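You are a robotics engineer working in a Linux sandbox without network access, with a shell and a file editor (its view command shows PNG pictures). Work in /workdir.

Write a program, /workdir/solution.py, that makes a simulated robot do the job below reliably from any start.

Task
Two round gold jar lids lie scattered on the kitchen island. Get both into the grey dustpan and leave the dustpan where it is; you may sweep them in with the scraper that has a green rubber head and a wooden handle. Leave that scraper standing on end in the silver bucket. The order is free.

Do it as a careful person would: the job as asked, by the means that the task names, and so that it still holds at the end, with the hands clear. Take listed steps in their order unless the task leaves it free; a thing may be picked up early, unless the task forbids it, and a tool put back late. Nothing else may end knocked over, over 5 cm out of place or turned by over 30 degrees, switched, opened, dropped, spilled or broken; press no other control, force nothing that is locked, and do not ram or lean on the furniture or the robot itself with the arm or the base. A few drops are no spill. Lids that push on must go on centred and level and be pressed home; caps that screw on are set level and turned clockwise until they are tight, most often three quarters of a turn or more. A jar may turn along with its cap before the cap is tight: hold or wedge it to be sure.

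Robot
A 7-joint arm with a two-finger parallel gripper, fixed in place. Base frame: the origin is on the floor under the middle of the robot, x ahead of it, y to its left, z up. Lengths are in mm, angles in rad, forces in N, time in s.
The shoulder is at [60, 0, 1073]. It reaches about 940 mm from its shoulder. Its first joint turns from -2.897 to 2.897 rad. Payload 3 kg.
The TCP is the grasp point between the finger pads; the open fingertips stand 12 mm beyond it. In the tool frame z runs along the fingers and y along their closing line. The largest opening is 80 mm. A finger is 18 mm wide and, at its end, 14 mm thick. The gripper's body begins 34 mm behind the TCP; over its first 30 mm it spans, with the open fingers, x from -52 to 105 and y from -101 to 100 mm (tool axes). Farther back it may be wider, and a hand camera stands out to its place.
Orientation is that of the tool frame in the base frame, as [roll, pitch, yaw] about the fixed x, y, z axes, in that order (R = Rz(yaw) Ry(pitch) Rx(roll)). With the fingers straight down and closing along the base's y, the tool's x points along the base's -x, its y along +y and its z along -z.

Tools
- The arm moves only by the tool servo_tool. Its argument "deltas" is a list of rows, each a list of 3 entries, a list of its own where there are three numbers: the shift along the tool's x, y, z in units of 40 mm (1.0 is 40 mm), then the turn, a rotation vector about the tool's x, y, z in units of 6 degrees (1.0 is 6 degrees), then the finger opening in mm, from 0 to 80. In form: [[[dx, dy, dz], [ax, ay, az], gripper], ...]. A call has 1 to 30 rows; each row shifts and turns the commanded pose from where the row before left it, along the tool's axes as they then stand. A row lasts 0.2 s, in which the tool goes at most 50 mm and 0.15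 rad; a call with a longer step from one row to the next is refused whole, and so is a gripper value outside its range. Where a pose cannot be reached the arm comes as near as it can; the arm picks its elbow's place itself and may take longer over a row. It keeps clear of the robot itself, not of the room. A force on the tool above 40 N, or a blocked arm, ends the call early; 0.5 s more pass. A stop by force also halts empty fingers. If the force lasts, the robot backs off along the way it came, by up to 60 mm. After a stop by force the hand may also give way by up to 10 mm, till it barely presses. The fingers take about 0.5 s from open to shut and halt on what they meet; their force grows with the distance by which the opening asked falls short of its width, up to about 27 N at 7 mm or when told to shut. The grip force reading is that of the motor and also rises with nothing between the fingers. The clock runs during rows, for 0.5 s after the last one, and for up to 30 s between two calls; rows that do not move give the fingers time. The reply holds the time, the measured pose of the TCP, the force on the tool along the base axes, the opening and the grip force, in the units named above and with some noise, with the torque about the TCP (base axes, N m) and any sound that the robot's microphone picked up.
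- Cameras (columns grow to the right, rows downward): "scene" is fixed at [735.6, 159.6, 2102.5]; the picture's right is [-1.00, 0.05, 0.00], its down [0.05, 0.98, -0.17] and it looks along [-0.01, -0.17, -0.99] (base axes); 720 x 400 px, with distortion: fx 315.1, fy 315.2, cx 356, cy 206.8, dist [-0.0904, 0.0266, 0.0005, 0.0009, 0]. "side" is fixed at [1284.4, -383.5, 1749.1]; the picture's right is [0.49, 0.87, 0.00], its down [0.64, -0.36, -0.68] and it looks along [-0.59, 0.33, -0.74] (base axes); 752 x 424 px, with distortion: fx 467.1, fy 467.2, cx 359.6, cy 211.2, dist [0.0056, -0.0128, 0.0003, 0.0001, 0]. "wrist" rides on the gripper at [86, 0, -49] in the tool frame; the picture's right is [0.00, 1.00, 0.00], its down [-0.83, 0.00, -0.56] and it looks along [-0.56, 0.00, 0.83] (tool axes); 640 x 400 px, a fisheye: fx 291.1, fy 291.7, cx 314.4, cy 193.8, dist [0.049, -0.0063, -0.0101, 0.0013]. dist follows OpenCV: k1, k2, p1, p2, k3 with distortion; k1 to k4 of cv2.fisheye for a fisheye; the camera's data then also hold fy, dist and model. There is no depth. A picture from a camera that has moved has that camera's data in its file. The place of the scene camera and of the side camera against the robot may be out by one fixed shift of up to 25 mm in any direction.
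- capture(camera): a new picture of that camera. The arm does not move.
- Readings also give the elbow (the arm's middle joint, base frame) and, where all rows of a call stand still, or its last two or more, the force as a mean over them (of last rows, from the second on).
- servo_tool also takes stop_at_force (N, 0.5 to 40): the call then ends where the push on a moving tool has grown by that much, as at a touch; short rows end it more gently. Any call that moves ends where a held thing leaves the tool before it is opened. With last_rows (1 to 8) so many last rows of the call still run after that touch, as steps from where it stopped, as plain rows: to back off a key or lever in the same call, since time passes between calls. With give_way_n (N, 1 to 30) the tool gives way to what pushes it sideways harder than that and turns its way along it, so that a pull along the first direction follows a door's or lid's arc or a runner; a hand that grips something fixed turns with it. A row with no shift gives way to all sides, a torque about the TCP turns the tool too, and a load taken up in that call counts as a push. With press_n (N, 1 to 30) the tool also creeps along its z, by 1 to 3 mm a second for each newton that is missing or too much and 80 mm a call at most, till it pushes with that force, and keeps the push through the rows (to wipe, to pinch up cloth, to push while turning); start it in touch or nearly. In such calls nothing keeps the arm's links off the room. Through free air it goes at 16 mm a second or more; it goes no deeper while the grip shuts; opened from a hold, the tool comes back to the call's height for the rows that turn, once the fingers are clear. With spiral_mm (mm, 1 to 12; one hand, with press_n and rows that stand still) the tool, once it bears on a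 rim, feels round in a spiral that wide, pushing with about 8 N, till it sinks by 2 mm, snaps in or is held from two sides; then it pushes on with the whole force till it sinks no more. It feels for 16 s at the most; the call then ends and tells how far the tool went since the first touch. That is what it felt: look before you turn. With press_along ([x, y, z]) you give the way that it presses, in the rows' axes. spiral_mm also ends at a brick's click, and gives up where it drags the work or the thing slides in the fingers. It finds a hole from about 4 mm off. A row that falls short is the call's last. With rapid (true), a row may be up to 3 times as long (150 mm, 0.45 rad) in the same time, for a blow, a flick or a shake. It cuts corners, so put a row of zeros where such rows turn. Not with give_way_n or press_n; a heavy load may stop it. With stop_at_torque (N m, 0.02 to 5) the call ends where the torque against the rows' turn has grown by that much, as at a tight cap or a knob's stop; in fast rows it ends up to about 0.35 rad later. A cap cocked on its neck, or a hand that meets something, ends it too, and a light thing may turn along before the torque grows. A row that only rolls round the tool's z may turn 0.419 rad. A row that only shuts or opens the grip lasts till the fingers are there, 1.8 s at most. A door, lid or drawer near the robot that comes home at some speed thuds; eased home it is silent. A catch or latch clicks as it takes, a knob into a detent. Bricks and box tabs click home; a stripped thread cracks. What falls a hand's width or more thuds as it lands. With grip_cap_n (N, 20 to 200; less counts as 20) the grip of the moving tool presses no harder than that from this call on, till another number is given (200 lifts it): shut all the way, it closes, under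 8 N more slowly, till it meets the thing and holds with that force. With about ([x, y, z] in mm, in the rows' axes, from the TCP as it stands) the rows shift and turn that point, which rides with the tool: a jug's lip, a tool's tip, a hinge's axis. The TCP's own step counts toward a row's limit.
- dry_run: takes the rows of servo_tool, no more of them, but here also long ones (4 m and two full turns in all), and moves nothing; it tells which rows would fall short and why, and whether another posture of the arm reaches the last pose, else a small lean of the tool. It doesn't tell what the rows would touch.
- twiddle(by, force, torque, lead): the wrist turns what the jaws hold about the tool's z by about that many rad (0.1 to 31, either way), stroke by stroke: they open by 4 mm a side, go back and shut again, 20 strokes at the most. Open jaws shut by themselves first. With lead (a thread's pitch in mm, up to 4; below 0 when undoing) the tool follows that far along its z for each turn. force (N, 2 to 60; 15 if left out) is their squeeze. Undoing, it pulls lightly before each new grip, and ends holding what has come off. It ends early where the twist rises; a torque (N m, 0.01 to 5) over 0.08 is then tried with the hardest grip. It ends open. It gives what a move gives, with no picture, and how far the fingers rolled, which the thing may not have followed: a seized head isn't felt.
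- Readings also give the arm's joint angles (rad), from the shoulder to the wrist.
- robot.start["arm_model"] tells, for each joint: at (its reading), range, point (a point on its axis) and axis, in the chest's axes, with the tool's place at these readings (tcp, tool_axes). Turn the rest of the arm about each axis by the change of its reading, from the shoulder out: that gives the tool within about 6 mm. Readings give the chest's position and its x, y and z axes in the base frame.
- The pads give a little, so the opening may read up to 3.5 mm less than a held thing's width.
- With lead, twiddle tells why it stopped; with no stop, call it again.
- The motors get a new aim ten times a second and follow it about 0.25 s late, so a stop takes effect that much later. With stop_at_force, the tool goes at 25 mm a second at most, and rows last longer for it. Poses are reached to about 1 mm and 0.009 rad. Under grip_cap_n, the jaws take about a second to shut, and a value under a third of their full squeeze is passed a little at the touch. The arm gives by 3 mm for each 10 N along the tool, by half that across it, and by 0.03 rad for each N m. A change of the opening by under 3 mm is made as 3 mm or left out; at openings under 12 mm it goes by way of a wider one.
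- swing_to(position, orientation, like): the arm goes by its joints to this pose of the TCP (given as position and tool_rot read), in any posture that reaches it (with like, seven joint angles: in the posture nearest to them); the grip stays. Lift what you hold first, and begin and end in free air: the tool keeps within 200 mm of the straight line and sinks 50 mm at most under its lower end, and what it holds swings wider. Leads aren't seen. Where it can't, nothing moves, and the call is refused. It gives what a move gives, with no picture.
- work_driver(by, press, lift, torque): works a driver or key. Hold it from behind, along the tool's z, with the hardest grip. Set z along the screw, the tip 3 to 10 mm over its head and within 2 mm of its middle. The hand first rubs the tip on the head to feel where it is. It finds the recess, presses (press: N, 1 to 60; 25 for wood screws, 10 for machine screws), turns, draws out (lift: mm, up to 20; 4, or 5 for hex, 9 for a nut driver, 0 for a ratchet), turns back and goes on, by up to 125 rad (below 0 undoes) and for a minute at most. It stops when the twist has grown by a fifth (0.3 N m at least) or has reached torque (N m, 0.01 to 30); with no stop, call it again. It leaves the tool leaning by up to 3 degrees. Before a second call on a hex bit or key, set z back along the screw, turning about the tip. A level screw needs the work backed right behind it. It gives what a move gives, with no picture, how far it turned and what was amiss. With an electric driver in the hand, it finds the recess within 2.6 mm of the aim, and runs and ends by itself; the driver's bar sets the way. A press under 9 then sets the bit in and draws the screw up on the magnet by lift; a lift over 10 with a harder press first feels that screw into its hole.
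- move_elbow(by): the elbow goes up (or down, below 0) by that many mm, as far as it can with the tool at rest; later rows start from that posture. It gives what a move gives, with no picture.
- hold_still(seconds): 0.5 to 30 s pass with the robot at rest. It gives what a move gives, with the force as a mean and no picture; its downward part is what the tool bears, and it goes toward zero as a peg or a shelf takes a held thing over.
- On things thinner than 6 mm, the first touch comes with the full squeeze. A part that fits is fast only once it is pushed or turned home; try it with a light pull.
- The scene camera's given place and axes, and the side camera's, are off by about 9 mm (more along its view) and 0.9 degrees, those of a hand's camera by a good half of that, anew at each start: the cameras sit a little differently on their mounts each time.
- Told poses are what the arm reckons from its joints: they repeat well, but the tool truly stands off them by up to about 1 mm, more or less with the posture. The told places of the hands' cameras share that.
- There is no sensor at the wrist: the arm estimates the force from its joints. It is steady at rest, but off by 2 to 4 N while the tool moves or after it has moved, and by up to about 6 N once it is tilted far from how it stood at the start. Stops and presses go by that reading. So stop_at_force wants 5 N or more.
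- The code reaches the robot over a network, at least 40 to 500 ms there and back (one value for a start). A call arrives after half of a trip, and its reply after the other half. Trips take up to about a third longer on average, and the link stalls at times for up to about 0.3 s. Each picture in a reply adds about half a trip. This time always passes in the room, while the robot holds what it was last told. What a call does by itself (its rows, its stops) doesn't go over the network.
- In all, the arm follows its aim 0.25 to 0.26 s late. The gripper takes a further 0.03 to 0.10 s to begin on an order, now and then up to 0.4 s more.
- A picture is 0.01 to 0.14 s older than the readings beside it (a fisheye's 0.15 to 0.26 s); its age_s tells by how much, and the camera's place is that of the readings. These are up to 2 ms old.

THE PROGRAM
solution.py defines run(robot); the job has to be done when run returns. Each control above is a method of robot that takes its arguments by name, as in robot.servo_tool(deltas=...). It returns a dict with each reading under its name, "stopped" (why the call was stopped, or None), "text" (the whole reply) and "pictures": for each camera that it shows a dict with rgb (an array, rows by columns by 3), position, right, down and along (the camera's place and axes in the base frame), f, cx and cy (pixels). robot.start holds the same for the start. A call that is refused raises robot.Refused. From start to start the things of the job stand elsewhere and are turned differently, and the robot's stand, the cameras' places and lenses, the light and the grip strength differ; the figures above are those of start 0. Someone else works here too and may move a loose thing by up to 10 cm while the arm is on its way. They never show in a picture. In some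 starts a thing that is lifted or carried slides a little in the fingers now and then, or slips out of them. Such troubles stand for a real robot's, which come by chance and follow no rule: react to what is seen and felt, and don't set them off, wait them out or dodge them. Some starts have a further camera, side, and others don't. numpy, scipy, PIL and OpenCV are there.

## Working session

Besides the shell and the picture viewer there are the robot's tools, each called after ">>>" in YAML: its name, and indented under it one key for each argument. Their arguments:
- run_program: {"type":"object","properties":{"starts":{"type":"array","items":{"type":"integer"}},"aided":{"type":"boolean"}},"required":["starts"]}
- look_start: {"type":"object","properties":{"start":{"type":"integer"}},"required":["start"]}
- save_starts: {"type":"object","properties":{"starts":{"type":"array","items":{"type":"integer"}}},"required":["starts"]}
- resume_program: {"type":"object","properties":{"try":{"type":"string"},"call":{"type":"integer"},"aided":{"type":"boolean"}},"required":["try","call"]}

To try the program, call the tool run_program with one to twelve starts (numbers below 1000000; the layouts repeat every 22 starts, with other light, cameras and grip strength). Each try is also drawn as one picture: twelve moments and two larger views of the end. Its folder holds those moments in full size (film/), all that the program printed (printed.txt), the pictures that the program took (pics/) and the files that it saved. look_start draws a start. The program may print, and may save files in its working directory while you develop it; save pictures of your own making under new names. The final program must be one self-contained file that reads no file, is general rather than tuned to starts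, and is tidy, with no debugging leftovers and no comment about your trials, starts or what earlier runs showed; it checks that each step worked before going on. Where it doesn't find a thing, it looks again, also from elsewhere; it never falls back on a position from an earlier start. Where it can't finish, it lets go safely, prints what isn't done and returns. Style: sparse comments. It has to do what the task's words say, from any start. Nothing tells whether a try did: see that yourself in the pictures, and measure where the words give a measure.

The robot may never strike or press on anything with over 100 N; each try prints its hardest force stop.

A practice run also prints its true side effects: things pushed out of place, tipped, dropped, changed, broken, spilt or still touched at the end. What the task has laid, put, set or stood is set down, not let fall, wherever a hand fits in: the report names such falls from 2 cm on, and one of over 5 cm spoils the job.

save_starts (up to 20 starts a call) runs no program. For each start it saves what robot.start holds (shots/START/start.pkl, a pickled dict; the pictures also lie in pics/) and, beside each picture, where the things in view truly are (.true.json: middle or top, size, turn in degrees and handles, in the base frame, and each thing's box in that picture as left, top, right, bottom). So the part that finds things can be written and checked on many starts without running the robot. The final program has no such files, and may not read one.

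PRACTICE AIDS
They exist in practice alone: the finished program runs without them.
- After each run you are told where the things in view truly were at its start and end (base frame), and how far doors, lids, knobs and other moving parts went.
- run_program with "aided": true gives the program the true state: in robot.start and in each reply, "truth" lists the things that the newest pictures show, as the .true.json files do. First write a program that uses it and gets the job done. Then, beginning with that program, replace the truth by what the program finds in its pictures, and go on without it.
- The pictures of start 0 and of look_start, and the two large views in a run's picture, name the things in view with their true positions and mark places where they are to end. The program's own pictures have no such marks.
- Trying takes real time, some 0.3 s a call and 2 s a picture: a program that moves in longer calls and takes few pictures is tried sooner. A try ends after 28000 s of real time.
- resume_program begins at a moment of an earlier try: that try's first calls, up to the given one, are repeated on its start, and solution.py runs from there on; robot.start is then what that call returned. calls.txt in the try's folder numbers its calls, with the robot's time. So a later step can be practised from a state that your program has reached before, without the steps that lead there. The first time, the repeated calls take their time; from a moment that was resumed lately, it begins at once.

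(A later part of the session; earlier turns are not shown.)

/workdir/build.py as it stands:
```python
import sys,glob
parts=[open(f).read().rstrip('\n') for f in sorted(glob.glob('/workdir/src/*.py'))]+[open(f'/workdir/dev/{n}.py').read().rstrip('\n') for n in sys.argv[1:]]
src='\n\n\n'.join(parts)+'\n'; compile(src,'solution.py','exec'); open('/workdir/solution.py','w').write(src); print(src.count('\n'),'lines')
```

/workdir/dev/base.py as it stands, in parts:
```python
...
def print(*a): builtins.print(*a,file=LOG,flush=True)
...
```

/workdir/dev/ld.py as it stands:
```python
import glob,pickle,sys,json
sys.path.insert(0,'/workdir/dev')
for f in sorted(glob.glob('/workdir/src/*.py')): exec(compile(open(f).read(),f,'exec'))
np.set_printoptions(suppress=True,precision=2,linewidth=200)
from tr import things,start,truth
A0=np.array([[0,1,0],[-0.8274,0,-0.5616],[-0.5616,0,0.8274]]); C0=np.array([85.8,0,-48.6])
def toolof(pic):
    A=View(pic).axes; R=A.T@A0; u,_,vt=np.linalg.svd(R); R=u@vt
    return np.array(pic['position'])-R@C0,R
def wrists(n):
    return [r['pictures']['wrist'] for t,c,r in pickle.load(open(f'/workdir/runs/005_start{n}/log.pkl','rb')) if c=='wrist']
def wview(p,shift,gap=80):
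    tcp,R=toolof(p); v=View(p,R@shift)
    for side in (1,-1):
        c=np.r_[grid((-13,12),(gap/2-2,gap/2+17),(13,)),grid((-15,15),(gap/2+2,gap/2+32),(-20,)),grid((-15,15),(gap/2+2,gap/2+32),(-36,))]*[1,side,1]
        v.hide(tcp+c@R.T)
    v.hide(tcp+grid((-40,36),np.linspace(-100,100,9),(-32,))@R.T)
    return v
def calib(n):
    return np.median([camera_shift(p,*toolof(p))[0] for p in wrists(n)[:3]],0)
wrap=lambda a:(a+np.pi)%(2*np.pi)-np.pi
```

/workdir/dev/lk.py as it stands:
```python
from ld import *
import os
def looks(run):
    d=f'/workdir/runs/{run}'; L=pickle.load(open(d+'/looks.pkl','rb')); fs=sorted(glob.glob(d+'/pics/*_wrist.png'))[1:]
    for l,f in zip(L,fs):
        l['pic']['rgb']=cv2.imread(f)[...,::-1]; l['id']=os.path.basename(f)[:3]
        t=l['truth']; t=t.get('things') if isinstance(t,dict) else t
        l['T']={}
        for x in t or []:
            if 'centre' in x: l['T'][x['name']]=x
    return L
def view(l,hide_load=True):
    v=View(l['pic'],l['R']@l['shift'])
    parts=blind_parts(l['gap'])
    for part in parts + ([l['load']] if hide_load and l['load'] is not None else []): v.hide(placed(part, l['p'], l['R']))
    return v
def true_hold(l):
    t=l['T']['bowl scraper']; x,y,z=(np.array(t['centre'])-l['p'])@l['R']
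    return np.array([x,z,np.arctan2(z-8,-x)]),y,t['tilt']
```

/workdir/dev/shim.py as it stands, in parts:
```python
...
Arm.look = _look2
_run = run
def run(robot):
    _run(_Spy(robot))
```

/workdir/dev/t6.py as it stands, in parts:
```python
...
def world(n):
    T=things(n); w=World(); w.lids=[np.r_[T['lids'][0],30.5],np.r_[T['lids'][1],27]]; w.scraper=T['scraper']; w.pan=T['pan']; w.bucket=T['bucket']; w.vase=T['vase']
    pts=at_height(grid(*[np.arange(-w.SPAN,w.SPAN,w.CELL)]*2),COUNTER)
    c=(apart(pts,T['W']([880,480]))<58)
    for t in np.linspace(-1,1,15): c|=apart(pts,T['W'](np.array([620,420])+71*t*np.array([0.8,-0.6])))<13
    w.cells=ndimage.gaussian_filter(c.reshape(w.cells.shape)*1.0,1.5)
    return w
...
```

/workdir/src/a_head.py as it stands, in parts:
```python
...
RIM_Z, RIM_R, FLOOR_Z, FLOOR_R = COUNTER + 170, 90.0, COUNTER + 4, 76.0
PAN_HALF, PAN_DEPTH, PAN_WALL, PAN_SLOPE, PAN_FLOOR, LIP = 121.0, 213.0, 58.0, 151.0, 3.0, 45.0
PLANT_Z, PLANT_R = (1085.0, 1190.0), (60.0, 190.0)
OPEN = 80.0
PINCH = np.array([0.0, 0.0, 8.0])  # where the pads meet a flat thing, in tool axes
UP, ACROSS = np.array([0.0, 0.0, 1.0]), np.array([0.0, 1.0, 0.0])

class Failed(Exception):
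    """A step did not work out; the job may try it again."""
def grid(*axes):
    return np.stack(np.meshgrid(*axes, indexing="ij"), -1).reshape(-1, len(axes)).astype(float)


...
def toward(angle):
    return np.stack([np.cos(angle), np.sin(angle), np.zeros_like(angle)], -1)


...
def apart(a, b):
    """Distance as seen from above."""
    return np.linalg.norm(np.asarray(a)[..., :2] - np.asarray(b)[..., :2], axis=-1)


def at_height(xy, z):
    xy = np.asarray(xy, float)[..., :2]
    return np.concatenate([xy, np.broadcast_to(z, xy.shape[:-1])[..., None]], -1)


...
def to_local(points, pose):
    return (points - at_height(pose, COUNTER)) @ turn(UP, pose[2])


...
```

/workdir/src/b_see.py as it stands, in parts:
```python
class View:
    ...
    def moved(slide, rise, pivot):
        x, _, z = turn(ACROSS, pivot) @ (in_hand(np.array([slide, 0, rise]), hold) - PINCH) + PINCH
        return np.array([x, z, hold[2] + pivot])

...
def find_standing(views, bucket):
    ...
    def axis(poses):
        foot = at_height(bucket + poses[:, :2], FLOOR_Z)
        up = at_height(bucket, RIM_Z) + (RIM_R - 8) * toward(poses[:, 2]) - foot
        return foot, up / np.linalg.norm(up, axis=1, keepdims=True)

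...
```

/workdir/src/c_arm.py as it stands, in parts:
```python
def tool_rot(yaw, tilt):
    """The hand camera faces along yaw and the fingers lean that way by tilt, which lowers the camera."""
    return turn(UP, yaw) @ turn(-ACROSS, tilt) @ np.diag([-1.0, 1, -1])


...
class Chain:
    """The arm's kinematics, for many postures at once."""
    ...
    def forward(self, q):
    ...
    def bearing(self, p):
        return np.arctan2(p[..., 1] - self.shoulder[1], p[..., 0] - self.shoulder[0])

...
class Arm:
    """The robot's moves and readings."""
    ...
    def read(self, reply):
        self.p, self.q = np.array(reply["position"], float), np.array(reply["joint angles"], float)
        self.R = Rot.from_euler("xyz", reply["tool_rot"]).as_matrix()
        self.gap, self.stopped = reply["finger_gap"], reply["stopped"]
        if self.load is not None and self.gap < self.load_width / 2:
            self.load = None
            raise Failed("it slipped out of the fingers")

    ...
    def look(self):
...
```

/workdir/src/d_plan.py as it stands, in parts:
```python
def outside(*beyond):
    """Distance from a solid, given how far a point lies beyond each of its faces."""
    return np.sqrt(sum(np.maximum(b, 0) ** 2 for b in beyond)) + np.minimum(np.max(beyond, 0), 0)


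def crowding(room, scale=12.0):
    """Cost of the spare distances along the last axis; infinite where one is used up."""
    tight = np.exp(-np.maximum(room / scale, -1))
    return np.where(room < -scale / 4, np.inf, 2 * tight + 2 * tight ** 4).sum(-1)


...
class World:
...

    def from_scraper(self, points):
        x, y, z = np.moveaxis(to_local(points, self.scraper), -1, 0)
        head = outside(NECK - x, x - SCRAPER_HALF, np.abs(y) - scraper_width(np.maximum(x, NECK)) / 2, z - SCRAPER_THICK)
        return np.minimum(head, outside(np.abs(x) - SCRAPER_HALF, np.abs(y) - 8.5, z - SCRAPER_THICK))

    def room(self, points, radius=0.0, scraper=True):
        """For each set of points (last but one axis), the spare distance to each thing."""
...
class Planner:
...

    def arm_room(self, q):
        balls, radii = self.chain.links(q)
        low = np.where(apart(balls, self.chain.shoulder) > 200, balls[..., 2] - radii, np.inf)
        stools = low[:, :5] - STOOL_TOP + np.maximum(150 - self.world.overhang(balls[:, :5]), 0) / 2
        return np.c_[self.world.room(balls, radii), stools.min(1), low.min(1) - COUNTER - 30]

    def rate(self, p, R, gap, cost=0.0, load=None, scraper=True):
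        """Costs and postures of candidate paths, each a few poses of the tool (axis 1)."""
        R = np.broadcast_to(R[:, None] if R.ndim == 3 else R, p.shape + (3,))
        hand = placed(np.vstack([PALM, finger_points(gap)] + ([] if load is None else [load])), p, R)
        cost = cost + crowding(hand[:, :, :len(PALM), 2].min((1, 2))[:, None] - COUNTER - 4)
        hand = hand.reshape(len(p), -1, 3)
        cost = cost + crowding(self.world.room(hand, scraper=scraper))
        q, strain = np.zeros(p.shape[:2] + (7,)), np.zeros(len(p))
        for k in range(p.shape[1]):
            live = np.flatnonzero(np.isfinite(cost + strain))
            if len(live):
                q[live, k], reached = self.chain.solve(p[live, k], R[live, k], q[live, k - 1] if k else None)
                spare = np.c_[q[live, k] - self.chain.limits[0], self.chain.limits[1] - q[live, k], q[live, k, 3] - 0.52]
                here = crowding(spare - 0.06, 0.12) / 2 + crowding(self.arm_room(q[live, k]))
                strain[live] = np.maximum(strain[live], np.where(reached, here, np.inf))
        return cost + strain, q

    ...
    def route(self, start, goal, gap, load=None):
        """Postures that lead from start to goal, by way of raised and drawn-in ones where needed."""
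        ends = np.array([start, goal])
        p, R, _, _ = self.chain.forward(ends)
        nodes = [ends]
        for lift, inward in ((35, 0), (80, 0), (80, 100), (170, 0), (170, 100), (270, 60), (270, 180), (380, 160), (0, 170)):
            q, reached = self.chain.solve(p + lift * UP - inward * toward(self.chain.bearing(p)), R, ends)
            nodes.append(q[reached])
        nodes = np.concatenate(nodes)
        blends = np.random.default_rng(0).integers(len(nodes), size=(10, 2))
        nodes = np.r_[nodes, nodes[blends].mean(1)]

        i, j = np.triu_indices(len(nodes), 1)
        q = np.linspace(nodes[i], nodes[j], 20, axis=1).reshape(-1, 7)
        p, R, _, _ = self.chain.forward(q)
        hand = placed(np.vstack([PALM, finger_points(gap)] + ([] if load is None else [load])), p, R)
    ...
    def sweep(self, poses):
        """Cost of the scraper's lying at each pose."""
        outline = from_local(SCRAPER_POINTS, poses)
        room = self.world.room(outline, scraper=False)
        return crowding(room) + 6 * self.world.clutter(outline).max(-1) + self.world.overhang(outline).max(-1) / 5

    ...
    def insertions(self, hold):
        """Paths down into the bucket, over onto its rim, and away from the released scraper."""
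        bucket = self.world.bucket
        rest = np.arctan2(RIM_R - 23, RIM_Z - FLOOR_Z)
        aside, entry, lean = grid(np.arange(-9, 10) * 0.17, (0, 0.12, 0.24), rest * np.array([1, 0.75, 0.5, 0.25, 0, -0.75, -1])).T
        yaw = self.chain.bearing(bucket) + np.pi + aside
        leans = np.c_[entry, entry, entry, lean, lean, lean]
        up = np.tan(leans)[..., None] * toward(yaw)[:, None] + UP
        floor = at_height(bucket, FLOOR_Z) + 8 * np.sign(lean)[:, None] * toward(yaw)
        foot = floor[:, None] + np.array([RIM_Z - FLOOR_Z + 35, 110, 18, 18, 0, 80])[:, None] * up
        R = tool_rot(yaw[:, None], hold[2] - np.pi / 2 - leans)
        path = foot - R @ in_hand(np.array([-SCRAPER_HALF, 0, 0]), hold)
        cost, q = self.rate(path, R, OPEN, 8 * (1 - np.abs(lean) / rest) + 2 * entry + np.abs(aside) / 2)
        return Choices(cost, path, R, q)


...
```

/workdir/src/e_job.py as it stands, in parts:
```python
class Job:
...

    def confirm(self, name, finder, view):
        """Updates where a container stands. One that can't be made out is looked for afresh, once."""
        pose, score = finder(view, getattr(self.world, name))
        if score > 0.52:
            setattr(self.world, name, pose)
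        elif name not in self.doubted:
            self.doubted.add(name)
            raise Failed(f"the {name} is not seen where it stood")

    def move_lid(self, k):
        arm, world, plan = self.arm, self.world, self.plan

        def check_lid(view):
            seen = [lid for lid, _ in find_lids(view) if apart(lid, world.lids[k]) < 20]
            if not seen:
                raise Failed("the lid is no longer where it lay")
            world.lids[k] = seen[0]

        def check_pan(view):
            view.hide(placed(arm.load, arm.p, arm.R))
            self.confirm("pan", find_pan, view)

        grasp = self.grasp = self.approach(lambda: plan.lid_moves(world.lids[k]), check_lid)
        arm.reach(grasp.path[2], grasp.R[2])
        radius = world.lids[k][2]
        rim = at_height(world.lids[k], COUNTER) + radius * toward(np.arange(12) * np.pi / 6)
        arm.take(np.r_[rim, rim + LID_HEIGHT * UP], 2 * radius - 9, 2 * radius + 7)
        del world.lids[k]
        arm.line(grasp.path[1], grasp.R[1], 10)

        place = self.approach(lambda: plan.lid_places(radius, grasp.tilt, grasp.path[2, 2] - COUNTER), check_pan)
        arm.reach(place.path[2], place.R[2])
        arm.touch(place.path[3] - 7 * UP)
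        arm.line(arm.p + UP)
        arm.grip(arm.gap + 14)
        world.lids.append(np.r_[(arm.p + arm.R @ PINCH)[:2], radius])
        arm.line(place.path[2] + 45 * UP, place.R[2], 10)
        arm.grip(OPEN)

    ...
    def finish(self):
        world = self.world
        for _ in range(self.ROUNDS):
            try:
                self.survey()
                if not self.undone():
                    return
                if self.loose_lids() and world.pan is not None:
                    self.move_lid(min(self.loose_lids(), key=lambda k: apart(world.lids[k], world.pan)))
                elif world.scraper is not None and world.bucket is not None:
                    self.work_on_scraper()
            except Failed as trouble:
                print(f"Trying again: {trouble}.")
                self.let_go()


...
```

>>> run_program:
  starts: [1,7,4,8]
  aided: true

```text
start 1: the program ran to its end; ended at 183 s after 83 calls; force stops 0; side effects: none; picture: runs/008_start1/film.png
truly, at the start (base frame, mm): salsa jar lid middle [670.0, 140.0, 922.0], turned -90.0 degrees; dustpan middle [382.0, 250.0, 947.0], turned 0.0 degrees; pesto jar lid middle [720.0, 230.0, 922.0], turned -90.0 degrees; bowl scraper middle [815.0, 333.0, 919.0], turned -177.0 degrees; napkin pack middle [390.0, 600.0, 997.0], turned -78.0 degrees; napkin holder middle [390.0, 600.0, 981.0], turned -78.0 degrees; bouquet middle [689.0, 592.0, 1227.0], turned -90.0 degrees; pen middle [620.0, 420.0, 919.0], turned -15.0 degrees; flower vase middle [670.0, 590.0, 1025.0], turned -90.0 degrees
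truly, at the end (base frame, mm): salsa jar lid middle [439.0, 280.0, 926.0], turned -126.0 degrees; dustpan middle [382.0, 250.0, 947.0], turned 0.0 degrees; pesto jar lid middle [460.0, 206.0, 927.0], turned 37.0 degrees; bowl scraper middle [883.0, 187.0, 1029.0], turned 166.0 degrees
truly, parts that move: bag clip jaw turns from 0 (shut) to 20 (open) degrees: -0 at the start, -0 to -0 on the way, -0 at the end
Both lids lie in the dustpan and the scraper stands in the bucket.

start 7: the program ran to its end; ended at 255 s after 108 calls; force stops 0; side effects: none; picture: runs/008_start7/film.png
truly, at the start (base frame, mm): salsa jar lid middle [670.0, 90.0, 922.0], turned -90.0 degrees; dustpan middle [302.0, 320.0, 947.0], turned -1.0 degrees; pesto jar lid middle [720.0, 180.0, 922.0], turned -90.0 degrees; bowl scraper middle [914.0, 326.0, 919.0], turned -178.0 degrees; ice bucket top [910.0, 130.0, 919.0], turned -90.0 degrees; napkin pack middle [390.0, 550.0, 997.0], turned -78.0 degrees; napkin holder middle [390.0, 550.0, 981.0], turned -78.0 degrees
truly, at the end (base frame, mm): salsa jar lid middle [359.0, 340.0, 926.0], turned -122.0 degrees; dustpan middle [302.0, 320.0, 947.0], turned -1.0 degrees; pesto jar lid middle [378.0, 282.0, 927.0], turned -97.0 degrees; bowl scraper middle [853.0, 148.0, 1049.0], turned 169.0 degrees; ice bucket top [910.0, 130.0, 919.0], turned -90.0 degrees
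truly, parts that move: bag clip jaw turns from 0 (shut) to 20 (open) degrees: -0 at the start, -0 to -0 on the way, -0 at the end
Both lids lie in the dustpan and the scraper stands in the bucket.

start 4: the program ran to its end; ended at 242 s after 113 calls; force stops 0; side effects: none; picture: runs/008_start4/film.png
truly, at the start (base frame, mm): salsa jar lid middle [670.0, 140.0, 922.0], turned -90.0 degrees; dustpan middle [382.0, 250.0, 947.0], turned 0.0 degrees; pesto jar lid middle [720.0, 230.0, 922.0], turned -90.0 degrees; bowl scraper middle [809.0, 335.0, 919.0], turned -5.0 degrees; ice bucket top [910.0, 180.0, 919.0], turned -90.0 degrees; napkin pack middle [390.0, 600.0, 997.0], turned -78.0 degrees; napkin holder middle [390.0, 600.0, 981.0], turned -78.0 degrees; bouquet middle [689.0, 592.0, 1227.0], turned -90.0 degrees; pen middle [620.0, 420.0, 919.0], turned -15.0 degrees; flower vase middle [670.0, 590.0, 1025.0], turned -90.0 degrees
truly, at the end (base frame, mm): salsa jar lid middle [445.0, 281.0, 926.0], turned -132.0 degrees; dustpan middle [382.0, 250.0, 947.0], turned 0.0 degrees; pesto jar lid middle [459.0, 202.0, 927.0], turned 53.0 degrees; bowl scraper middle [856.0, 171.0, 1040.0], turned 150.0 degrees; ice bucket top [910.0, 180.0, 919.0], turned -90.0 degrees; ice bucket middle [910.0, 180.0, 1000.0], turned -90.0 degrees
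truly, parts that move: bag clip jaw turns from 0 (shut) to 20 (open) degrees: -0 at the start, -0 to -0 on the way, -0 at the end
Both lids lie in the dustpan and the scraper stands in the bucket.

start 8: the program ran to its end; ended at 291 s after 131 calls; force stops 0; side effects: none; picture: runs/008_start8/film.png
truly, at the start (base frame, mm): salsa jar lid middle [740.0, 30.0, 922.0], turned 180.0 degrees; dustpan middle [850.0, 318.0, 947.0], turned -90.0 degrees; pesto jar lid middle [830.0, -20.0, 922.0], turned 180.0 degrees; bowl scraper middle [920.0, -10.0, 919.0], turned -91.0 degrees; ice bucket top [780.0, -210.0, 919.0], turned 180.0 degrees; far bar stool middle [569.0, -340.0, 541.0], turned 90.0 degrees
truly, at the end (base frame, mm): salsa jar lid middle [807.0, 259.0, 927.0], turned -175.0 degrees; dustpan middle [848.0, 333.0, 947.0], turned -93.0 degrees; pesto jar lid middle [869.0, 256.0, 927.0], turned -103.0 degrees; bowl scraper middle [834.0, -238.0, 1050.0], turned -26.0 degrees; ice bucket top [780.0, -210.0, 919.0], turned 180.0 degrees; ice bucket middle [780.0, -210.0, 1000.0], turned 180.0 degrees
truly, parts that move: bag clip jaw turns from 0 (shut) to 20 (open) degrees: -0 at the start, -0 to -0 on the way, -0 at the end
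Trying again: the arm was stopped on its way.
Both lids lie in the dustpan and the scraper stands in the bucket.
```

```bash
cd /workdir; cat > dev/sm.py <<'E'
import sys,re
def show(run,pat=None,ctx=0,w=190):
    L=open(f'/workdir/runs/{run}/log.txt').read().split('\n'); out=[]; sec=''
    for l in L:
        if l.startswith('=='): sec=l.split()[1]
        l=re.sub(r'array\(|\)|np\.float64\(','',l); l=re.sub(r' +',' ',l)
        if 'capture' in l:
            m=re.search(r"\('bowl ', (.*?\], [-\d.]+, [-\d.]+)",l); l=l.split('capture')[0]+'cap '+(m[1] if m else '')
        l=l.replace("{'stop_at_force': ","F").replace("STOP stopped in ","STOP ").replace('the force on the tool changed by','dF')
        out.append((sec,l))
    return out
if __name__=='__main__':
    run=sys.argv[1]; mode=sys.argv[2] if len(sys.argv)>2 else 'short'
    for sec,l in show(run):
        if mode=='short':
            if sec=='survey' and not re.search('!!|STOP|REFUS',l): continue
            if re.search('^==|!!|REFUS|find_|held_as|blocked|short|sound',l) or ('STOP' in l and 'F5' not in l): print(l[:210])
        elif mode=='survey':
            if sec=='survey' and re.search('find_|==',l): print(l[:150])
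        elif re.search(mode,sec) and 'camera_shift' not in l: print(l[:200])
E
python dev/sm.py 008_start8; python dev/sm.py 008_start8 'lay_else|let_go'; echo; python dev/sm.py 008_start1 stand
```

```text
== move_lid [0]
 find_lids [[[741.35, 26.78, 30.08], 0.99], [[831.37, -22.69, 26.61], 0.85]]
 find_pan [[859.03, 145.08, 4.72], 0.9]
== move_lid [0]
 find_lids [[[831.58, -22.01, 26.59], 0.98]]
 find_pan [[851.71, 149.55, 4.69], 0.89]
== drag []
 find_scraper [[920.84, -11.75, 4.69], 0.9]
== lay_elsewhere []
 find_scraper [[858.69, 22.57, 4.95], 0.94]
 REFUSED swing_to it found no way there; nothing moved
 REFUSED swing_to it found no way there; nothing moved
 #85 servo 30 {} t 196.4 p [812.1, 20.5, 1047.3] F [-1.5, 0.0, -3.1] gap 15.2 q [-0.03 1.08 0.06 0.41 0.1 1.79 0.49] ['out of reach, approached as far as the arm can: row 15 (row 15: the arm is stretched; short
!! Failed in lay_elsewhere the arm was stopped on its way
== let_go []
 REFUSED swing_to it found no way there; nothing moved
 #87 servo 23 {} t 199.4 p [812.6, 20.5, 1042.1] F [-1.4, 1.6, -1.3] gap 15.2 q [-0.04 1.07 0.08 0.45 0.08 1.77 0.49] ['out of reach, approached as far as the arm can: row 2 (row 2: the arm is stretched; short 
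== stand_in_bucket []
 find_scraper [[813.45, 18.84, 2.67], 0.81]
 held_as [-97.06 31.2 0.2 ]
 find_held [[-101.97, 34.73, 0.21], 15034.38]
 find_held [[-100.87, 34.5 , 0.22], 15283.29]
 find_bucket [[ 781.2, -212.4], 0.68]
== lay_elsewhere []
 best {'along': 35.0, 'flip': 3.14, 'tilt': -0.4, 'cost': 5.48} [860.74 -3.65 930.17]
 #73 swing 0 t 165.9 p [717.7, -53.6, 1227.2] F [-2.4, 0.2, 0.0] gap 79.9 q [-0.06 0.18 0.01 1.5 -0.14 1.25 -0.55] 
 #74 swing 0 t 167.7 p [807.6, -32.2, 1125.2] F [-3.3, 0.4, -0.3] gap 79.9 q [ 0.02 0.57 0. 1.17 -0.28 1.28 -1.08] 
 #75 swing 0 t 169.4 p [860.9, -3.1, 996.0] F [-0.6, -0.6, -1.1] gap 79.9 q [ 0.07 0.95 0.03 0.84 -0.44 1.31 -1.62] 
 #76 cap [858.0, 24.0, 919.0], -76.0, 0
 find_scraper [[858.69, 22.57, 4.95], 0.94]
 best {'along': 5.0, 'flip': 3.14, 'tilt': -0.4, 'cost': 6.15} [859.14 20.74 930.17]
 #77 servo 3 {} t 171.7 p [859.0, 19.9, 994.7] F [-1.8, -0.4, -0.1] gap 79.9 q [ 0.1 0.96 0.03 0.83 -0.44 1.33 -1.59] 
 #78 servo 12 F6} t 174.9 p [859.0, 21.6, 934.8] F [-2.6, -0.2, -0.1] gap 79.9 q [ 0.1 0.99 0.03 0.92 -0.45 1.21 -1.54] 
 #79 servo 8 F5} t 177.4 p [859.0, 20.9, 930.0] F [-1.4, -0.6, -0.7] gap 79.9 q [ 0.09 0.99 0.03 0.93 -0.45 1.2 -1.54] STOP row 8: dF as much as was asked; the commanded pose now lies on the row's lin
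 #80 servo 1 {} t 178.4 p [859.1, 21.1, 932.5] F [-2.3, -0.5, -2.7] gap 79.9 q [ 0.09 0.99 0.03 0.93 -0.45 1.21 -1.54] 
 #81 servo 3 {} t 180.1 p [859.0, 21.1, 932.2] F [-2.5, -0.7, -2.7] gap 15.2 q [ 0.09 0.99 0.03 0.92 -0.45 1.21 -1.54] 
 #82 servo 8 {} t 182.5 p [858.6, 20.2, 994.5] F [-0.6, -1.9, -2.2] gap 15.2 q [ 0.1 0.95 0.03 0.84 -0.44 1.32 -1.59] 
 best {'along': 5.0, 'flip': 3.14, 'tilt': -0.4, 'cost': 6.59} [826.61 22.29 930.17]
 REFUSED swing_to it found no way there; nothing moved
 #83 servo 30 {} t 191.1 p [808.8, 18.5, 1081.8] F [-1.4, -0.6, -0.9] gap 15.2 q [ 0.04 0.8 0.01 0.83 -0.05 1.56 -0.31] 
 #84 servo 3 {} t 192.4 p [803.7, 18.7, 1090.9] F [-2.6, 2.3, -1.8] gap 15.2 q [ 0.03 0.75 -0. 0.89 -0.01 1.54 -0.17] 
 REFUSED swing_to it found no way there; nothing moved
 #85 servo 30 {} t 196.4 p [812.1, 20.5, 1047.3] F [-1.5, 0.0, -3.1] gap 15.2 q [-0.03 1.08 0.06 0.41 0.1 1.79 0.49] ['out of reach, approached as far as the arm can: row 15 (row 15: the arm is stretc
 #86 servo 1 {} t 197.5 p [812.2, 20.6, 1044.2] F [-2.1, 1.3, -2.0] gap 15.2 q [-0.04 1.04 0.08 0.5 0.1 1.75 0.53] 
!! Failed in lay_elsewhere the arm was stopped on its way
== let_go []
 REFUSED swing_to it found no way there; nothing moved
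 #87 servo 23 {} t 199.4 p [812.6, 20.5, 1042.1] F [-1.4, 1.6, -1.3] gap 15.2 q [-0.04 1.07 0.08 0.45 0.08 1.77 0.49] ['out of reach, approached as far as the arm can: row 2 (row 2: the arm is stretch
 #88 servo 26 F5} t 204.5 p [811.5, 19.4, 943.4] F [-1.1, 0.4, -2.2] gap 15.2 q [-0.08 0.94 0.12 0.94 0.06 1.42 0.46] STOP row 22: dF as much as was asked; the commanded pose now lies on the row's lin
 #89 servo 3 {} t 206.1 p [811.9, 19.4, 943.9] F [-1.4, -0.2, -1.0] gap 29.4 q [-0.08 0.94 0.12 0.93 0.06 1.42 0.46] 
 #90 servo 6 F10} t 208.8 p [811.6, 19.2, 995.1] F [-1.9, 2.0, -2.9] gap 29.4 q [-0.07 0.93 0.12 0.83 0.06 1.53 0.47] 
 #91 servo 3 {} t 210.4 p [811.6, 19.1, 995.1] F [-1.8, 2.0, -2.7] gap 79.9 q [-0.07 0.93 0.12 0.83 0.06 1.54 0.47] 

== stand_in_bucket []
 best {'along': 100.0, 'flip': 3.14, 'tilt': 0.35, 'cost': 1.68} [708.46 322.4 930.02]
 #55 swing 0 t 124.7 p [700.0, 160.2, 1157.7] F [0.8, -0.4, -1.4] gap 80.0 q [ 0.17 0.14 0.11 1.76 -0.15 0.95 0.32] 
 #56 swing 0 t 126.1 p [708.7, 321.8, 994.3] F [1.3, -1.4, -0.6] gap 80.0 q [ 0.45 0.47 0.03 1.72 -0.27 0.66 0.62] 
 #57 cap [815.0, 333.0, 919.0], -177.0, 0
 find_scraper [[810.54, 331.81, 3.19], 0.76]
 best {'along': 100.0, 'flip': 3.14, 'tilt': 0.35, 'cost': 2.35} [707.92 326.87 930.02]
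 #58 servo 1 {} t 127.9 p [708.3, 327.2, 995.8] F [0.3, -1.0, -1.5] gap 80.0 q [ 0.45 0.47 0.04 1.71 -0.27 0.66 0.62] 
 #59 servo 13 F6} t 131.1 p [708.0, 327.2, 934.3] F [-0.1, -0.9, -0.3] gap 80.0 q [ 0.49 0.56 -0.01 1.74 -0.27 0.54 0.64] 
 #60 servo 7 F5} t 133.4 p [707.8, 327.2, 929.6] F [-0.5, 0.2, 0.3] gap 80.0 q [ 0.49 0.56 -0.01 1.74 -0.27 0.54 0.65] STOP row 7: dF as much as was asked; the commanded pose now lies on the row's lin
 #61 servo 1 {} t 134.2 p [707.9, 327.4, 931.8] F [0.6, 0.0, -0.2] gap 80.0 q [ 0.49 0.56 -0.01 1.74 -0.27 0.54 0.64] 
 #62 servo 3 {} t 135.9 p [707.9, 327.4, 931.6] F [1.1, -0.1, -0.2] gap 48.6 q [ 0.49 0.56 -0.01 1.74 -0.27 0.54 0.64] 
 #63 servo 8 {} t 138.2 p [707.7, 326.5, 994.8] F [-0.7, -1.7, -1.2] gap 48.6 q [ 0.48 0.47 0.01 1.71 -0.24 0.65 0.61] 
 held_as [-92.36 46.59 0.35]
 #64 cap [814.0, 332.0, 982.0], -177.0, 0
 find_held [[-95.45, 50.15, 0.36], 10505.03]
 best {'cost': 0.27} [ 761.63 195.12 1223.14]
 #65 swing 0 t 143.1 p [832.7, 268.3, 1172.6] F [0.6, -0.8, -0.2] gap 47.7 q [ 0.33 0.51 0.03 1.36 -0.53 0.58 -0.84] 
 #66 swing 0 t 145.1 p [873.4, 229.0, 1287.4] F [0.7, -0.7, 1.1] gap 46.7 q [ 0.28 0.56 0.04 1.1 -0.62 0.6 -1.62] 
 #67 swing 0 t 147.0 p [884.8, 178.3, 1401.8] F [0.7, -1.2, 0.1] gap 46.7 q [ 0.23 0.61 0.04 0.83 -0.67 0.62 -2.44] 
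 #68 swing 0 t 148.2 p [884.5, 178.4, 1367.3] F [1.7, 0.1, 1.2] gap 46.7 q [ 0.24 0.55 -0.01 1.01 -0.75 0.51 -2.33] 
 #69 cap [901.0, 176.0, 1269.0], 153.0, 92
 find_held [[-85.46, 50.75, 0.4 ], 12139.73]
 find_bucket [[916.86, 187.42], 0.55]
 best {'cost': 0.37} [ 775.67 205.13 1214.95]
 #70 servo 2 {} t 150.9 p [895.0, 190.0, 1357.9] F [0.6, -0.3, 1.8] gap 46.7 q [ 0.24 0.64 0.02 0.89 -0.7 0.59 -2.38] 
 #71 servo 19 F6} t 155.3 p [895.7, 189.5, 1267.2] F [0.3, 0.1, 1.8] gap 46.7 q [ 0.28 0.58 -0.09 1.17 -0.86 0.37 -2.14] 
 #72 servo 19 F6} t 159.8 p [894.6, 190.1, 1175.4] F [2.3, -1.0, 2.9] gap 46.7 q [ 0.37 0.63 -0.25 1.29 -1.08 0.23 -1.83] 
 #73 servo 20 F6} t 164.5 p [800.3, 201.8, 1153.2] F [0.5, 0.2, 1.2] gap 46.7 q [ 0.81 0.4 -0.58 1.72 -2.31 0.54 -0.52] 
 #74 servo 29 F5} t 167.2 p [805.6, 201.1, 1140.6] F [1.0, 0.3, 2.5] gap 46.7 q [ 0.8 0.43 -0.57 1.71 -2.32 0.55 -0.49] STOP row 10: dF as much as was asked; the commanded pose now lies on the row's l
 #75 servo 1 {} t 168.1 p [804.8, 201.4, 1141.6] F [0.4, 0.2, 1.5] gap 46.7 q [ 0.8 0.43 -0.57 1.71 -2.32 0.55 -0.49] 
 #76 servo 3 {} t 169.6 p [804.8, 201.4, 1141.9] F [0.1, 0.0, 2.1] gap 79.6 q [ 0.8 0.43 -0.57 1.71 -2.32 0.55 -0.49] 
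 #77 servo 8 {} t 171.9 p [774.9, 204.8, 1214.9] F [1.2, -0.2, 1.7] gap 79.6 q [ 0.85 0.25 -0.58 1.77 -2.23 0.52 -0.69] 
```

```bash
cd /workdir; grep capture runs/008_start8/log.txt | sed "s/.*#\([0-9]*\) capture.*('dustp', \(\[[^]]*\], [-0-9.]*\).*/\1 \2/" | cut -c1-60 | uniq -f1; python dev/sm.py 008_start8 drag; grep -m1 world runs/008_start8/log.txt | sed 's/.*\(.pan.*\)/\1/'
cat > dev/probe.py <<'E'
def run(robot):
    ch=Chain(robot.start) if 'arm_model' in robot.start else None
    q=np.array([0.03,0.75,0,0.89,-0.01,1.54,-0.17]); print(list(robot.start))
    p,R=ch.forward(q[None])[:2]; p=p[0]; o=Rot.from_matrix(R[0]).as_euler('xyz').tolist(); print(p,o)
    for kw in (dict(like=q.tolist()),{}):
        try:
            r=robot.swing_to(position=p.tolist(),orientation=o,**kw); print('ok',r['joint angles']); break
        except robot.Refused as e: print('refused',e)
E
python build.py probe; cd dev; python - <<'E'
from lk import *
for run in ('008_start1','008_start7','008_start4','008_start8'):
  for l in looks(run):
    if l['load'] is not None and 40<l['gap']<51 : 
        t=l['T']['bowl scraper']; c=(np.array(t['centre'])-l['p'])@l['R']; 
        print(run,l['id'],l['gap'],c,t['tilt'],'tool tilt %.1f'%np.degrees(np.arccos(-l['R'][2,2])))
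E
grep find_held ../runs/008_start?/log.txt | cut -c1-100; grep -A1 find_held ../runs/008_start?/log.txt | grep bucket
```

```text
3 [850.0, 318.0, 947.0], -90.0
70 [848.0, 333.0, 947.0], -93.0
== drag []
 best {'along': -10.0, 'cost': 17.98} [850.63 14.41 988.92]
 #55 swing 0 t 126.3 p [753.2, -43.0, 1249.0] F [-2.8, 0.8, -0.7] gap 79.9 q [-0.02 0.19 -0.03 1.5 -0.1 1.05 -1.38] 
 #56 swing 0 t 129.2 p [874.3, -2.5, 1164.6] F [-1.8, 1.4, 1.4] gap 79.9 q [ 0. 0.58 0.03 1.18 -0.21 0.87 -2.77] 
 #57 swing 0 t 130.7 p [913.8, -2.8, 988.4] F [-1.0, -0.8, -0.3] gap 79.9 q [ 0. 0.86 0.01 1.16 -0.26 0.62 -2.7 ] 
 #58 cap [920.0, -10.0, 919.0], -91.0, 0
 find_scraper [[920.84, -11.75, 4.69], 0.9]
 best {'along': -10.0, 'cost': 18.74} [844.56 42.86 988.92]
 #59 servo 1 {} t 135.7 p [921.6, -1.8, 990.2] F [-2.8, 0.8, -0.9] gap 79.9 q [ 0. 0.9 0.02 1.09 -0.26 0.65 -2.71] 
 #60 servo 3 {} t 137.4 p [921.6, -1.9, 989.8] F [-3.5, 1.6, -1.4] gap 0.0 q [ 0. 0.9 0.02 1.09 -0.26 0.65 -2.71] 
 #61 servo 9 F6} t 139.9 p [922.7, -1.9, 946.3] F [-2.7, 0.1, -0.9] gap 0.0 q [ 0. 0.96 0.01 1.1 -0.27 0.58 -2.68] 
 #62 servo 10 F5} t 142.5 p [922.3, -1.8, 939.4] F [-2.2, -0.1, -0.1] gap 0.0 q [ 0. 0.96 0.01 1.1 -0.27 0.57 -2.68] STOP row 9: dF as much as was asked; the commanded pose now lies on the row's line,
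 #63 servo 1 {} t 143.5 p [922.4, -1.9, 939.3] F [-3.1, -0.5, 3.2] gap 0.0 q [ 0. 0.96 0.01 1.1 -0.28 0.57 -2.68] 
 #64 servo 16 F25} t 147.7 p [845.7, 41.8, 939.3] F [2.3, -1.6, 3.0] gap 0.0 q [ 0.09 0.69 -0.04 1.58 -0.36 0.37 -2.52] 
 #65 servo 6 {} t 149.7 p [845.0, 43.5, 985.4] F [-2.0, 1.3, -2.6] gap 0.0 q [ 0.07 0.62 -0.01 1.57 -0.35 0.46 -2.55] 
 #66 servo 3 {} t 151.4 p [845.0, 43.4, 985.3] F [-2.0, 1.3, -2.4] gap 79.9 q [ 0.07 0.62 -0.01 1.57 -0.35 0.46 -2.55] 
'pan': array([840.64, 145.75,   4.73]), 'bucket': array([ 776.37, -210.69]), 'vase': array([1182.3 ,   30.62])}
1027 lines
008_start1 084 48.6 [-95.7   0.3  48.3] 0 tool tilt 19.9
008_start1 090 46.7 [-86.2   0.1  50. ] 92 tool tilt 69.5
008_start7 111 48.5 [-96.    0.5  47.5] 0 tool tilt 20.0
008_start7 118 48.5 [-94.9  -1.   48.6] 90 tool tilt 69.8
008_start4 119 48.1 [-97.7  -0.   32.8] 1 tool tilt 11.5
008_start4 125 46.1 [-89.3   0.2  32.8] 92 tool tilt 78.9
008_start8 141 48.8 [-101.2   -0.7   32.8] 0 tool tilt 11.6
008_start8 144 48.8 [-101.9   -0.2   33.2] 90 tool tilt 78.2
../runs/008_start1/log.txt:    find_held [array([-95.45,  50.15,   0.36]), 10505.03]
../runs/008_start1/log.txt:    find_held [array([-85.46,  50.75,   0.4 ]), 12139.73]
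../runs/008_start4/log.txt:    find_held [array([-98.15,  31.3 ,   0.19]), 19157.81]
../runs/008_start4/log.txt:    find_held [array([-88.25,  33.63,   0.23]), 21472.06]
../runs/008_start7/log.txt:    find_held [array([-95.84,  49.6 ,   0.35]), 12215.53]
../runs/008_start7/log.txt:    find_held [array([-94.8 ,  48.8 ,   0.36]), 12408.36]
../runs/008_start8/log.txt:    find_held [array([-101.97,   34.73,    0.21]), 15034.38]
../runs/008_start8/log.txt:    find_held [array([-100.87,   34.5 ,    0.22]), 15283.29]
../runs/008_start1/log.txt-    find_bucket [array([916.86, 187.42]), 0.55]
../runs/008_start4/log.txt-    find_bucket [array([910.41, 176.75]), 0.57]
../runs/008_start7/log.txt-    find_bucket [array([919.61, 134.89]), 0.56]
../runs/008_start8/log.txt-    find_bucket [array([ 781.2, -212.4]), 0.68]
```

>>> resume_program:
  try: "runs/008_start8"
  call: 82
  aided: true

```text
start 8: the program ran to its end; ended at 185 s after 2 calls; force stops 0; side effects: bowl scraper is still touched; picture: runs/009_start8/film.png
truly, at the start (base frame, mm): salsa jar lid middle [740.0, 30.0, 922.0], turned 180.0 degrees; dustpan middle [850.0, 318.0, 947.0], turned -90.0 degrees; pesto jar lid middle [830.0, -20.0, 922.0], turned 180.0 degrees; bowl scraper middle [920.0, -10.0, 919.0], turned -91.0 degrees; ice bucket top [780.0, -210.0, 919.0], turned 180.0 degrees; far bar stool middle [569.0, -340.0, 541.0], turned 90.0 degrees
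truly, at the end (base frame, mm): salsa jar lid middle [807.0, 259.0, 927.0], turned -175.0 degrees; dustpan middle [848.0, 333.0, 947.0], turned -93.0 degrees; pesto jar lid middle [869.0, 256.0, 927.0], turned -103.0 degrees; bowl scraper middle [812.0, 21.0, 1083.0], turned -169.0 degrees; ice bucket top [780.0, -210.0, 919.0], turned 180.0 degrees; ice bucket middle [780.0, -210.0, 1000.0], turned 180.0 degrees; pen middle [1020.0, 80.0, 919.0], turned -105.0 degrees; coaster middle [1080.0, -180.0, 919.0], turned 180.0 degrees; flower vase middle [1190.0, 30.0, 1025.0], turned 180.0 degrees; bouquet middle [1192.0, 10.0, 1227.0], turned 180.0 degrees; bag clip middle [816.0, -356.0, 921.0], turned -139.0 degrees; bag clip jaw middle [819.0, -365.0, 920.0], turned to -0.0 degrees (shut 0.0, open 20.0)
truly, parts that move: bag clip jaw turns from 0 (shut) to 20 (open) degrees: -0 at the start, -0 to -0 on the way, -0 at the end
['stopped', 'text', 'time_s', 'position', 'tool_rot', 'force', 'ft_torque', 'finger_gap', 'gripper_force', 'joint angles', 'elbow', "joints allow a turn about the tool's z of", 'chest position', 'chest axes', 'truth', 'pictures', 'arm_model']
[ 804.17259953   20.31481345 1093.57179929] [-3.1381562249129176, -0.03958047302120171, -2.9410487403681818]
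refused it found no way there; nothing moved
ok [0.445, 0.909, -0.901, 0.86, 0.649, 1.634, -0.394]
```

```bash
cd /workdir; python - <<'E'
s=open('src/d_plan.py').read()
s=s.replace('''    def arm_room(self, q):''','''    def joint_room(self, q):
        return np.c_[q - self.chain.limits[0], self.chain.limits[1] - q, q[:, 3] - STRETCHED]

    def arm_room(self, q):''')
s=s.replace('''                spare = np.c_[q[live, k] - self.chain.limits[0], self.chain.limits[1] - q[live, k], q[live, k, 3] - 0.52]
                here = crowding(spare - 0.06, 0.12) / 2 +''','''                here = crowding(self.joint_room(q[live, k]) - 0.06, 0.12) / 2 +''')
s=s.replace("nodes.append(q[reached])","nodes.append(q[reached & (self.joint_room(q).min(1) > 0.1)])")
s=s.replace('''        room = self.world.room(outline, scraper=False)
        return crowding(room) +''','''        room = np.c_[self.world.room(outline, scraper=False), self.world.from_pan(outline).min(-1) - 5]
        return crowding(room) +''')
s=s.replace('''    def from_scraper(self, points):''','''    def from_pan(self, points):
        x, y, _ = np.moveaxis(to_local(points, self.pan), -1, 0)
        return outside(x, -PAN_DEPTH - x, np.abs(y) - PAN_HALF)

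    def from_scraper(self, points):''')
a=s.index("        rest = np.arctan2(RIM_R - 23"); b=s.index("        R = tool_rot(yaw[:, None], hold[2]")
s=s[:a]+'''        rest = np.arctan2(FLOOR_R, RIM_Z - FLOOR_Z)
        aside, entry, lean = grid(np.arange(-15, 16) * 0.1, (0, 0.12, 0.24), rest * np.array([1, 0.75, 0.5, 0.25, 0, -0.75, -1])).T
        yaw = self.chain.bearing(bucket) + np.pi + aside
        leans = np.c_[entry, entry, entry, lean, lean, lean]
        up = np.tan(leans)[..., None] * toward(yaw)[:, None] + UP
        foot = at_height(bucket, FLOOR_Z) + np.array([RIM_Z - FLOOR_Z + 35, 110, 18, 18, 0, 80])[:, None] * up
'''+s[b:]
s=s.replace("8 * (1 - np.abs(lean) / rest) + 2 * entry + np.abs(aside) / 2)","8 * (1 - np.abs(lean) / rest) + 2 * entry + np.abs(aside) / 3 + np.cos(2 * (yaw - self.world.pan[2])) ** 2)")
open('src/d_plan.py','w').write(s)
s=open('src/a_head.py').read()
s=s.replace("OPEN = 80.0\n","OPEN = 80.0\nSTRETCHED = 0.52  # the elbow joint's angle at full reach\n")
open('src/a_head.py','w').write(s)
s=open('src/b_see.py').read()
s=s.replace("(RIM_R - 8) * toward(poses[:, 2])","(FLOOR_R + 2) * toward(poses[:, 2])")
open('src/b_see.py','w').write(s)
s=open('src/e_job.py').read()
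a=s.index("    def confirm("); b=s.index("    def move_lid")
s=s[:a]+'''    def confirm(self, name, finder, view):
        """Follows a container that was moved. One that can't be made out is looked for afresh, once."""
        known = getattr(self.world, name)
        pose, score = finder(view, known)
        if score < 0.42 and name not in self.doubted:
            self.doubted.add(name)
            raise Failed(f"the {name} is not seen where it stood")
        if score >= 0.42 and apart(pose, known) > 22:
            setattr(self.world, name, pose)

'''+s[b:]
s=s.replace("elif world.scraper is not None and world.bucket is not None:","elif all(thing is not None for thing in (world.scraper, world.bucket, world.pan)):")
open('src/e_job.py','w').write(s)
s=open('dev/shim.py').read()
s=s.replace("_run = run\n",'''_grip = Arm.grip
def _grip2(self, opening):
    watch = self.load is not None and self.p[2] > 1100 and "truth" in self.robot.start
    if watch: self.look()
    _grip(self, opening)
    if watch: self.look()
Arm.grip = _grip2
_run = run
''')
open('dev/shim.py','w').write(s)
E
python build.py shim; cd dev; (python t6.py 0 6 7 8 1 3 5 9 10 > o1.txt &  python t6.py 16 18 2 4 11 12 13 19 20 > o2.txt; wait); cat o1.txt o2.txt | sed 's/L c.*\]|  \[/[/'
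```

```text
1104 lines
0 [ inf  inf 14.5] DRAG s75 [  60. -104.] hand[  2. 104.] arm[69. 99.  4. 37.]  [1.  5.1 inf] H s100 t11 I c0.3 5s
6 [ inf  inf 22.6] DRAG s115 [132.  70.] hand[30. 37.] arm[94. 27. 68. 46.]  [8.6 6.8 inf] RELAY s35 flip0 t-11 to c1.2 d26 turn28 | [0.4 4.7 inf] H s100 t20 I c0.9 6s
7 [inf inf 19.] DRAG s115 [132.  70.] hand[32. 27.] arm[102.  22. 107.  48.]  [0.5 5.1 inf] H s100 t20 I c0.8 5s
8 [inf inf inf]  FAILED the arm has no room for its next move 4s
1 [1.1 5.8 inf] H s100 t20 I c0.9 2s
3 [inf 8.9 8.9] RELAY s-25 flip0 t-23 to c2.1 d81 turn-60 | [0.4 4.8 inf] H s100 t11 I c0.9 6s
5 [7.6 9.2 inf] H s100 t29 I c1.0 2s
9 [1.8 6.2 inf] H s100 t11 I c1.0 2s
10 [1.5 6.  inf] H s100 t20 I c0.9 2s
16 [ inf  inf 14.5] DRAG s75 [132.  70.] hand[36. 29.] arm[101.  21. 128.  57.]  [2.8 6.2 inf] H s100 t11 I c0.9 5s
18 [ inf  inf 12.7] DRAG s95 [134.  68.] hand[43. 32.] arm[113.  27. 142.  57.]  [1.3 5.6 inf] H s100 t11 I c0.9 5s
2 [ inf 12.4 10.1] DRAG s115 [124.  84.] hand[52. 40.] arm[126.  40. 154.  57.]  [0.5 4.4 inf] H s100 t11 I c0.9 5s
4 [ inf  9.  13.9] RELAY s5 flip180 t-23 to c5.4 d161 turn140 | [1.1 4.4 inf] H s100 t11 I c0.9 6s
11 [0.6 5.6 inf] H s100 t20 I c0.8 2s
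12 [3.1 6.3 inf] H s112 t11 I c0.9 2s
13 [1.  5.1 inf] H s100 t20 I c0.9 2s
19 [3.4 7.6 inf] H s100 t20 I c0.9 2s
20 [inf 7.4 inf] RELAY s-25 flip180 t-34 to c26.8 d185 turn130 | [11.3  7.5  inf] RELAY s115 flip0 t-34 to c2.6 d223 turn60 | [0.4 4.8 inf] H s100 t11 I c0.8 4s
```

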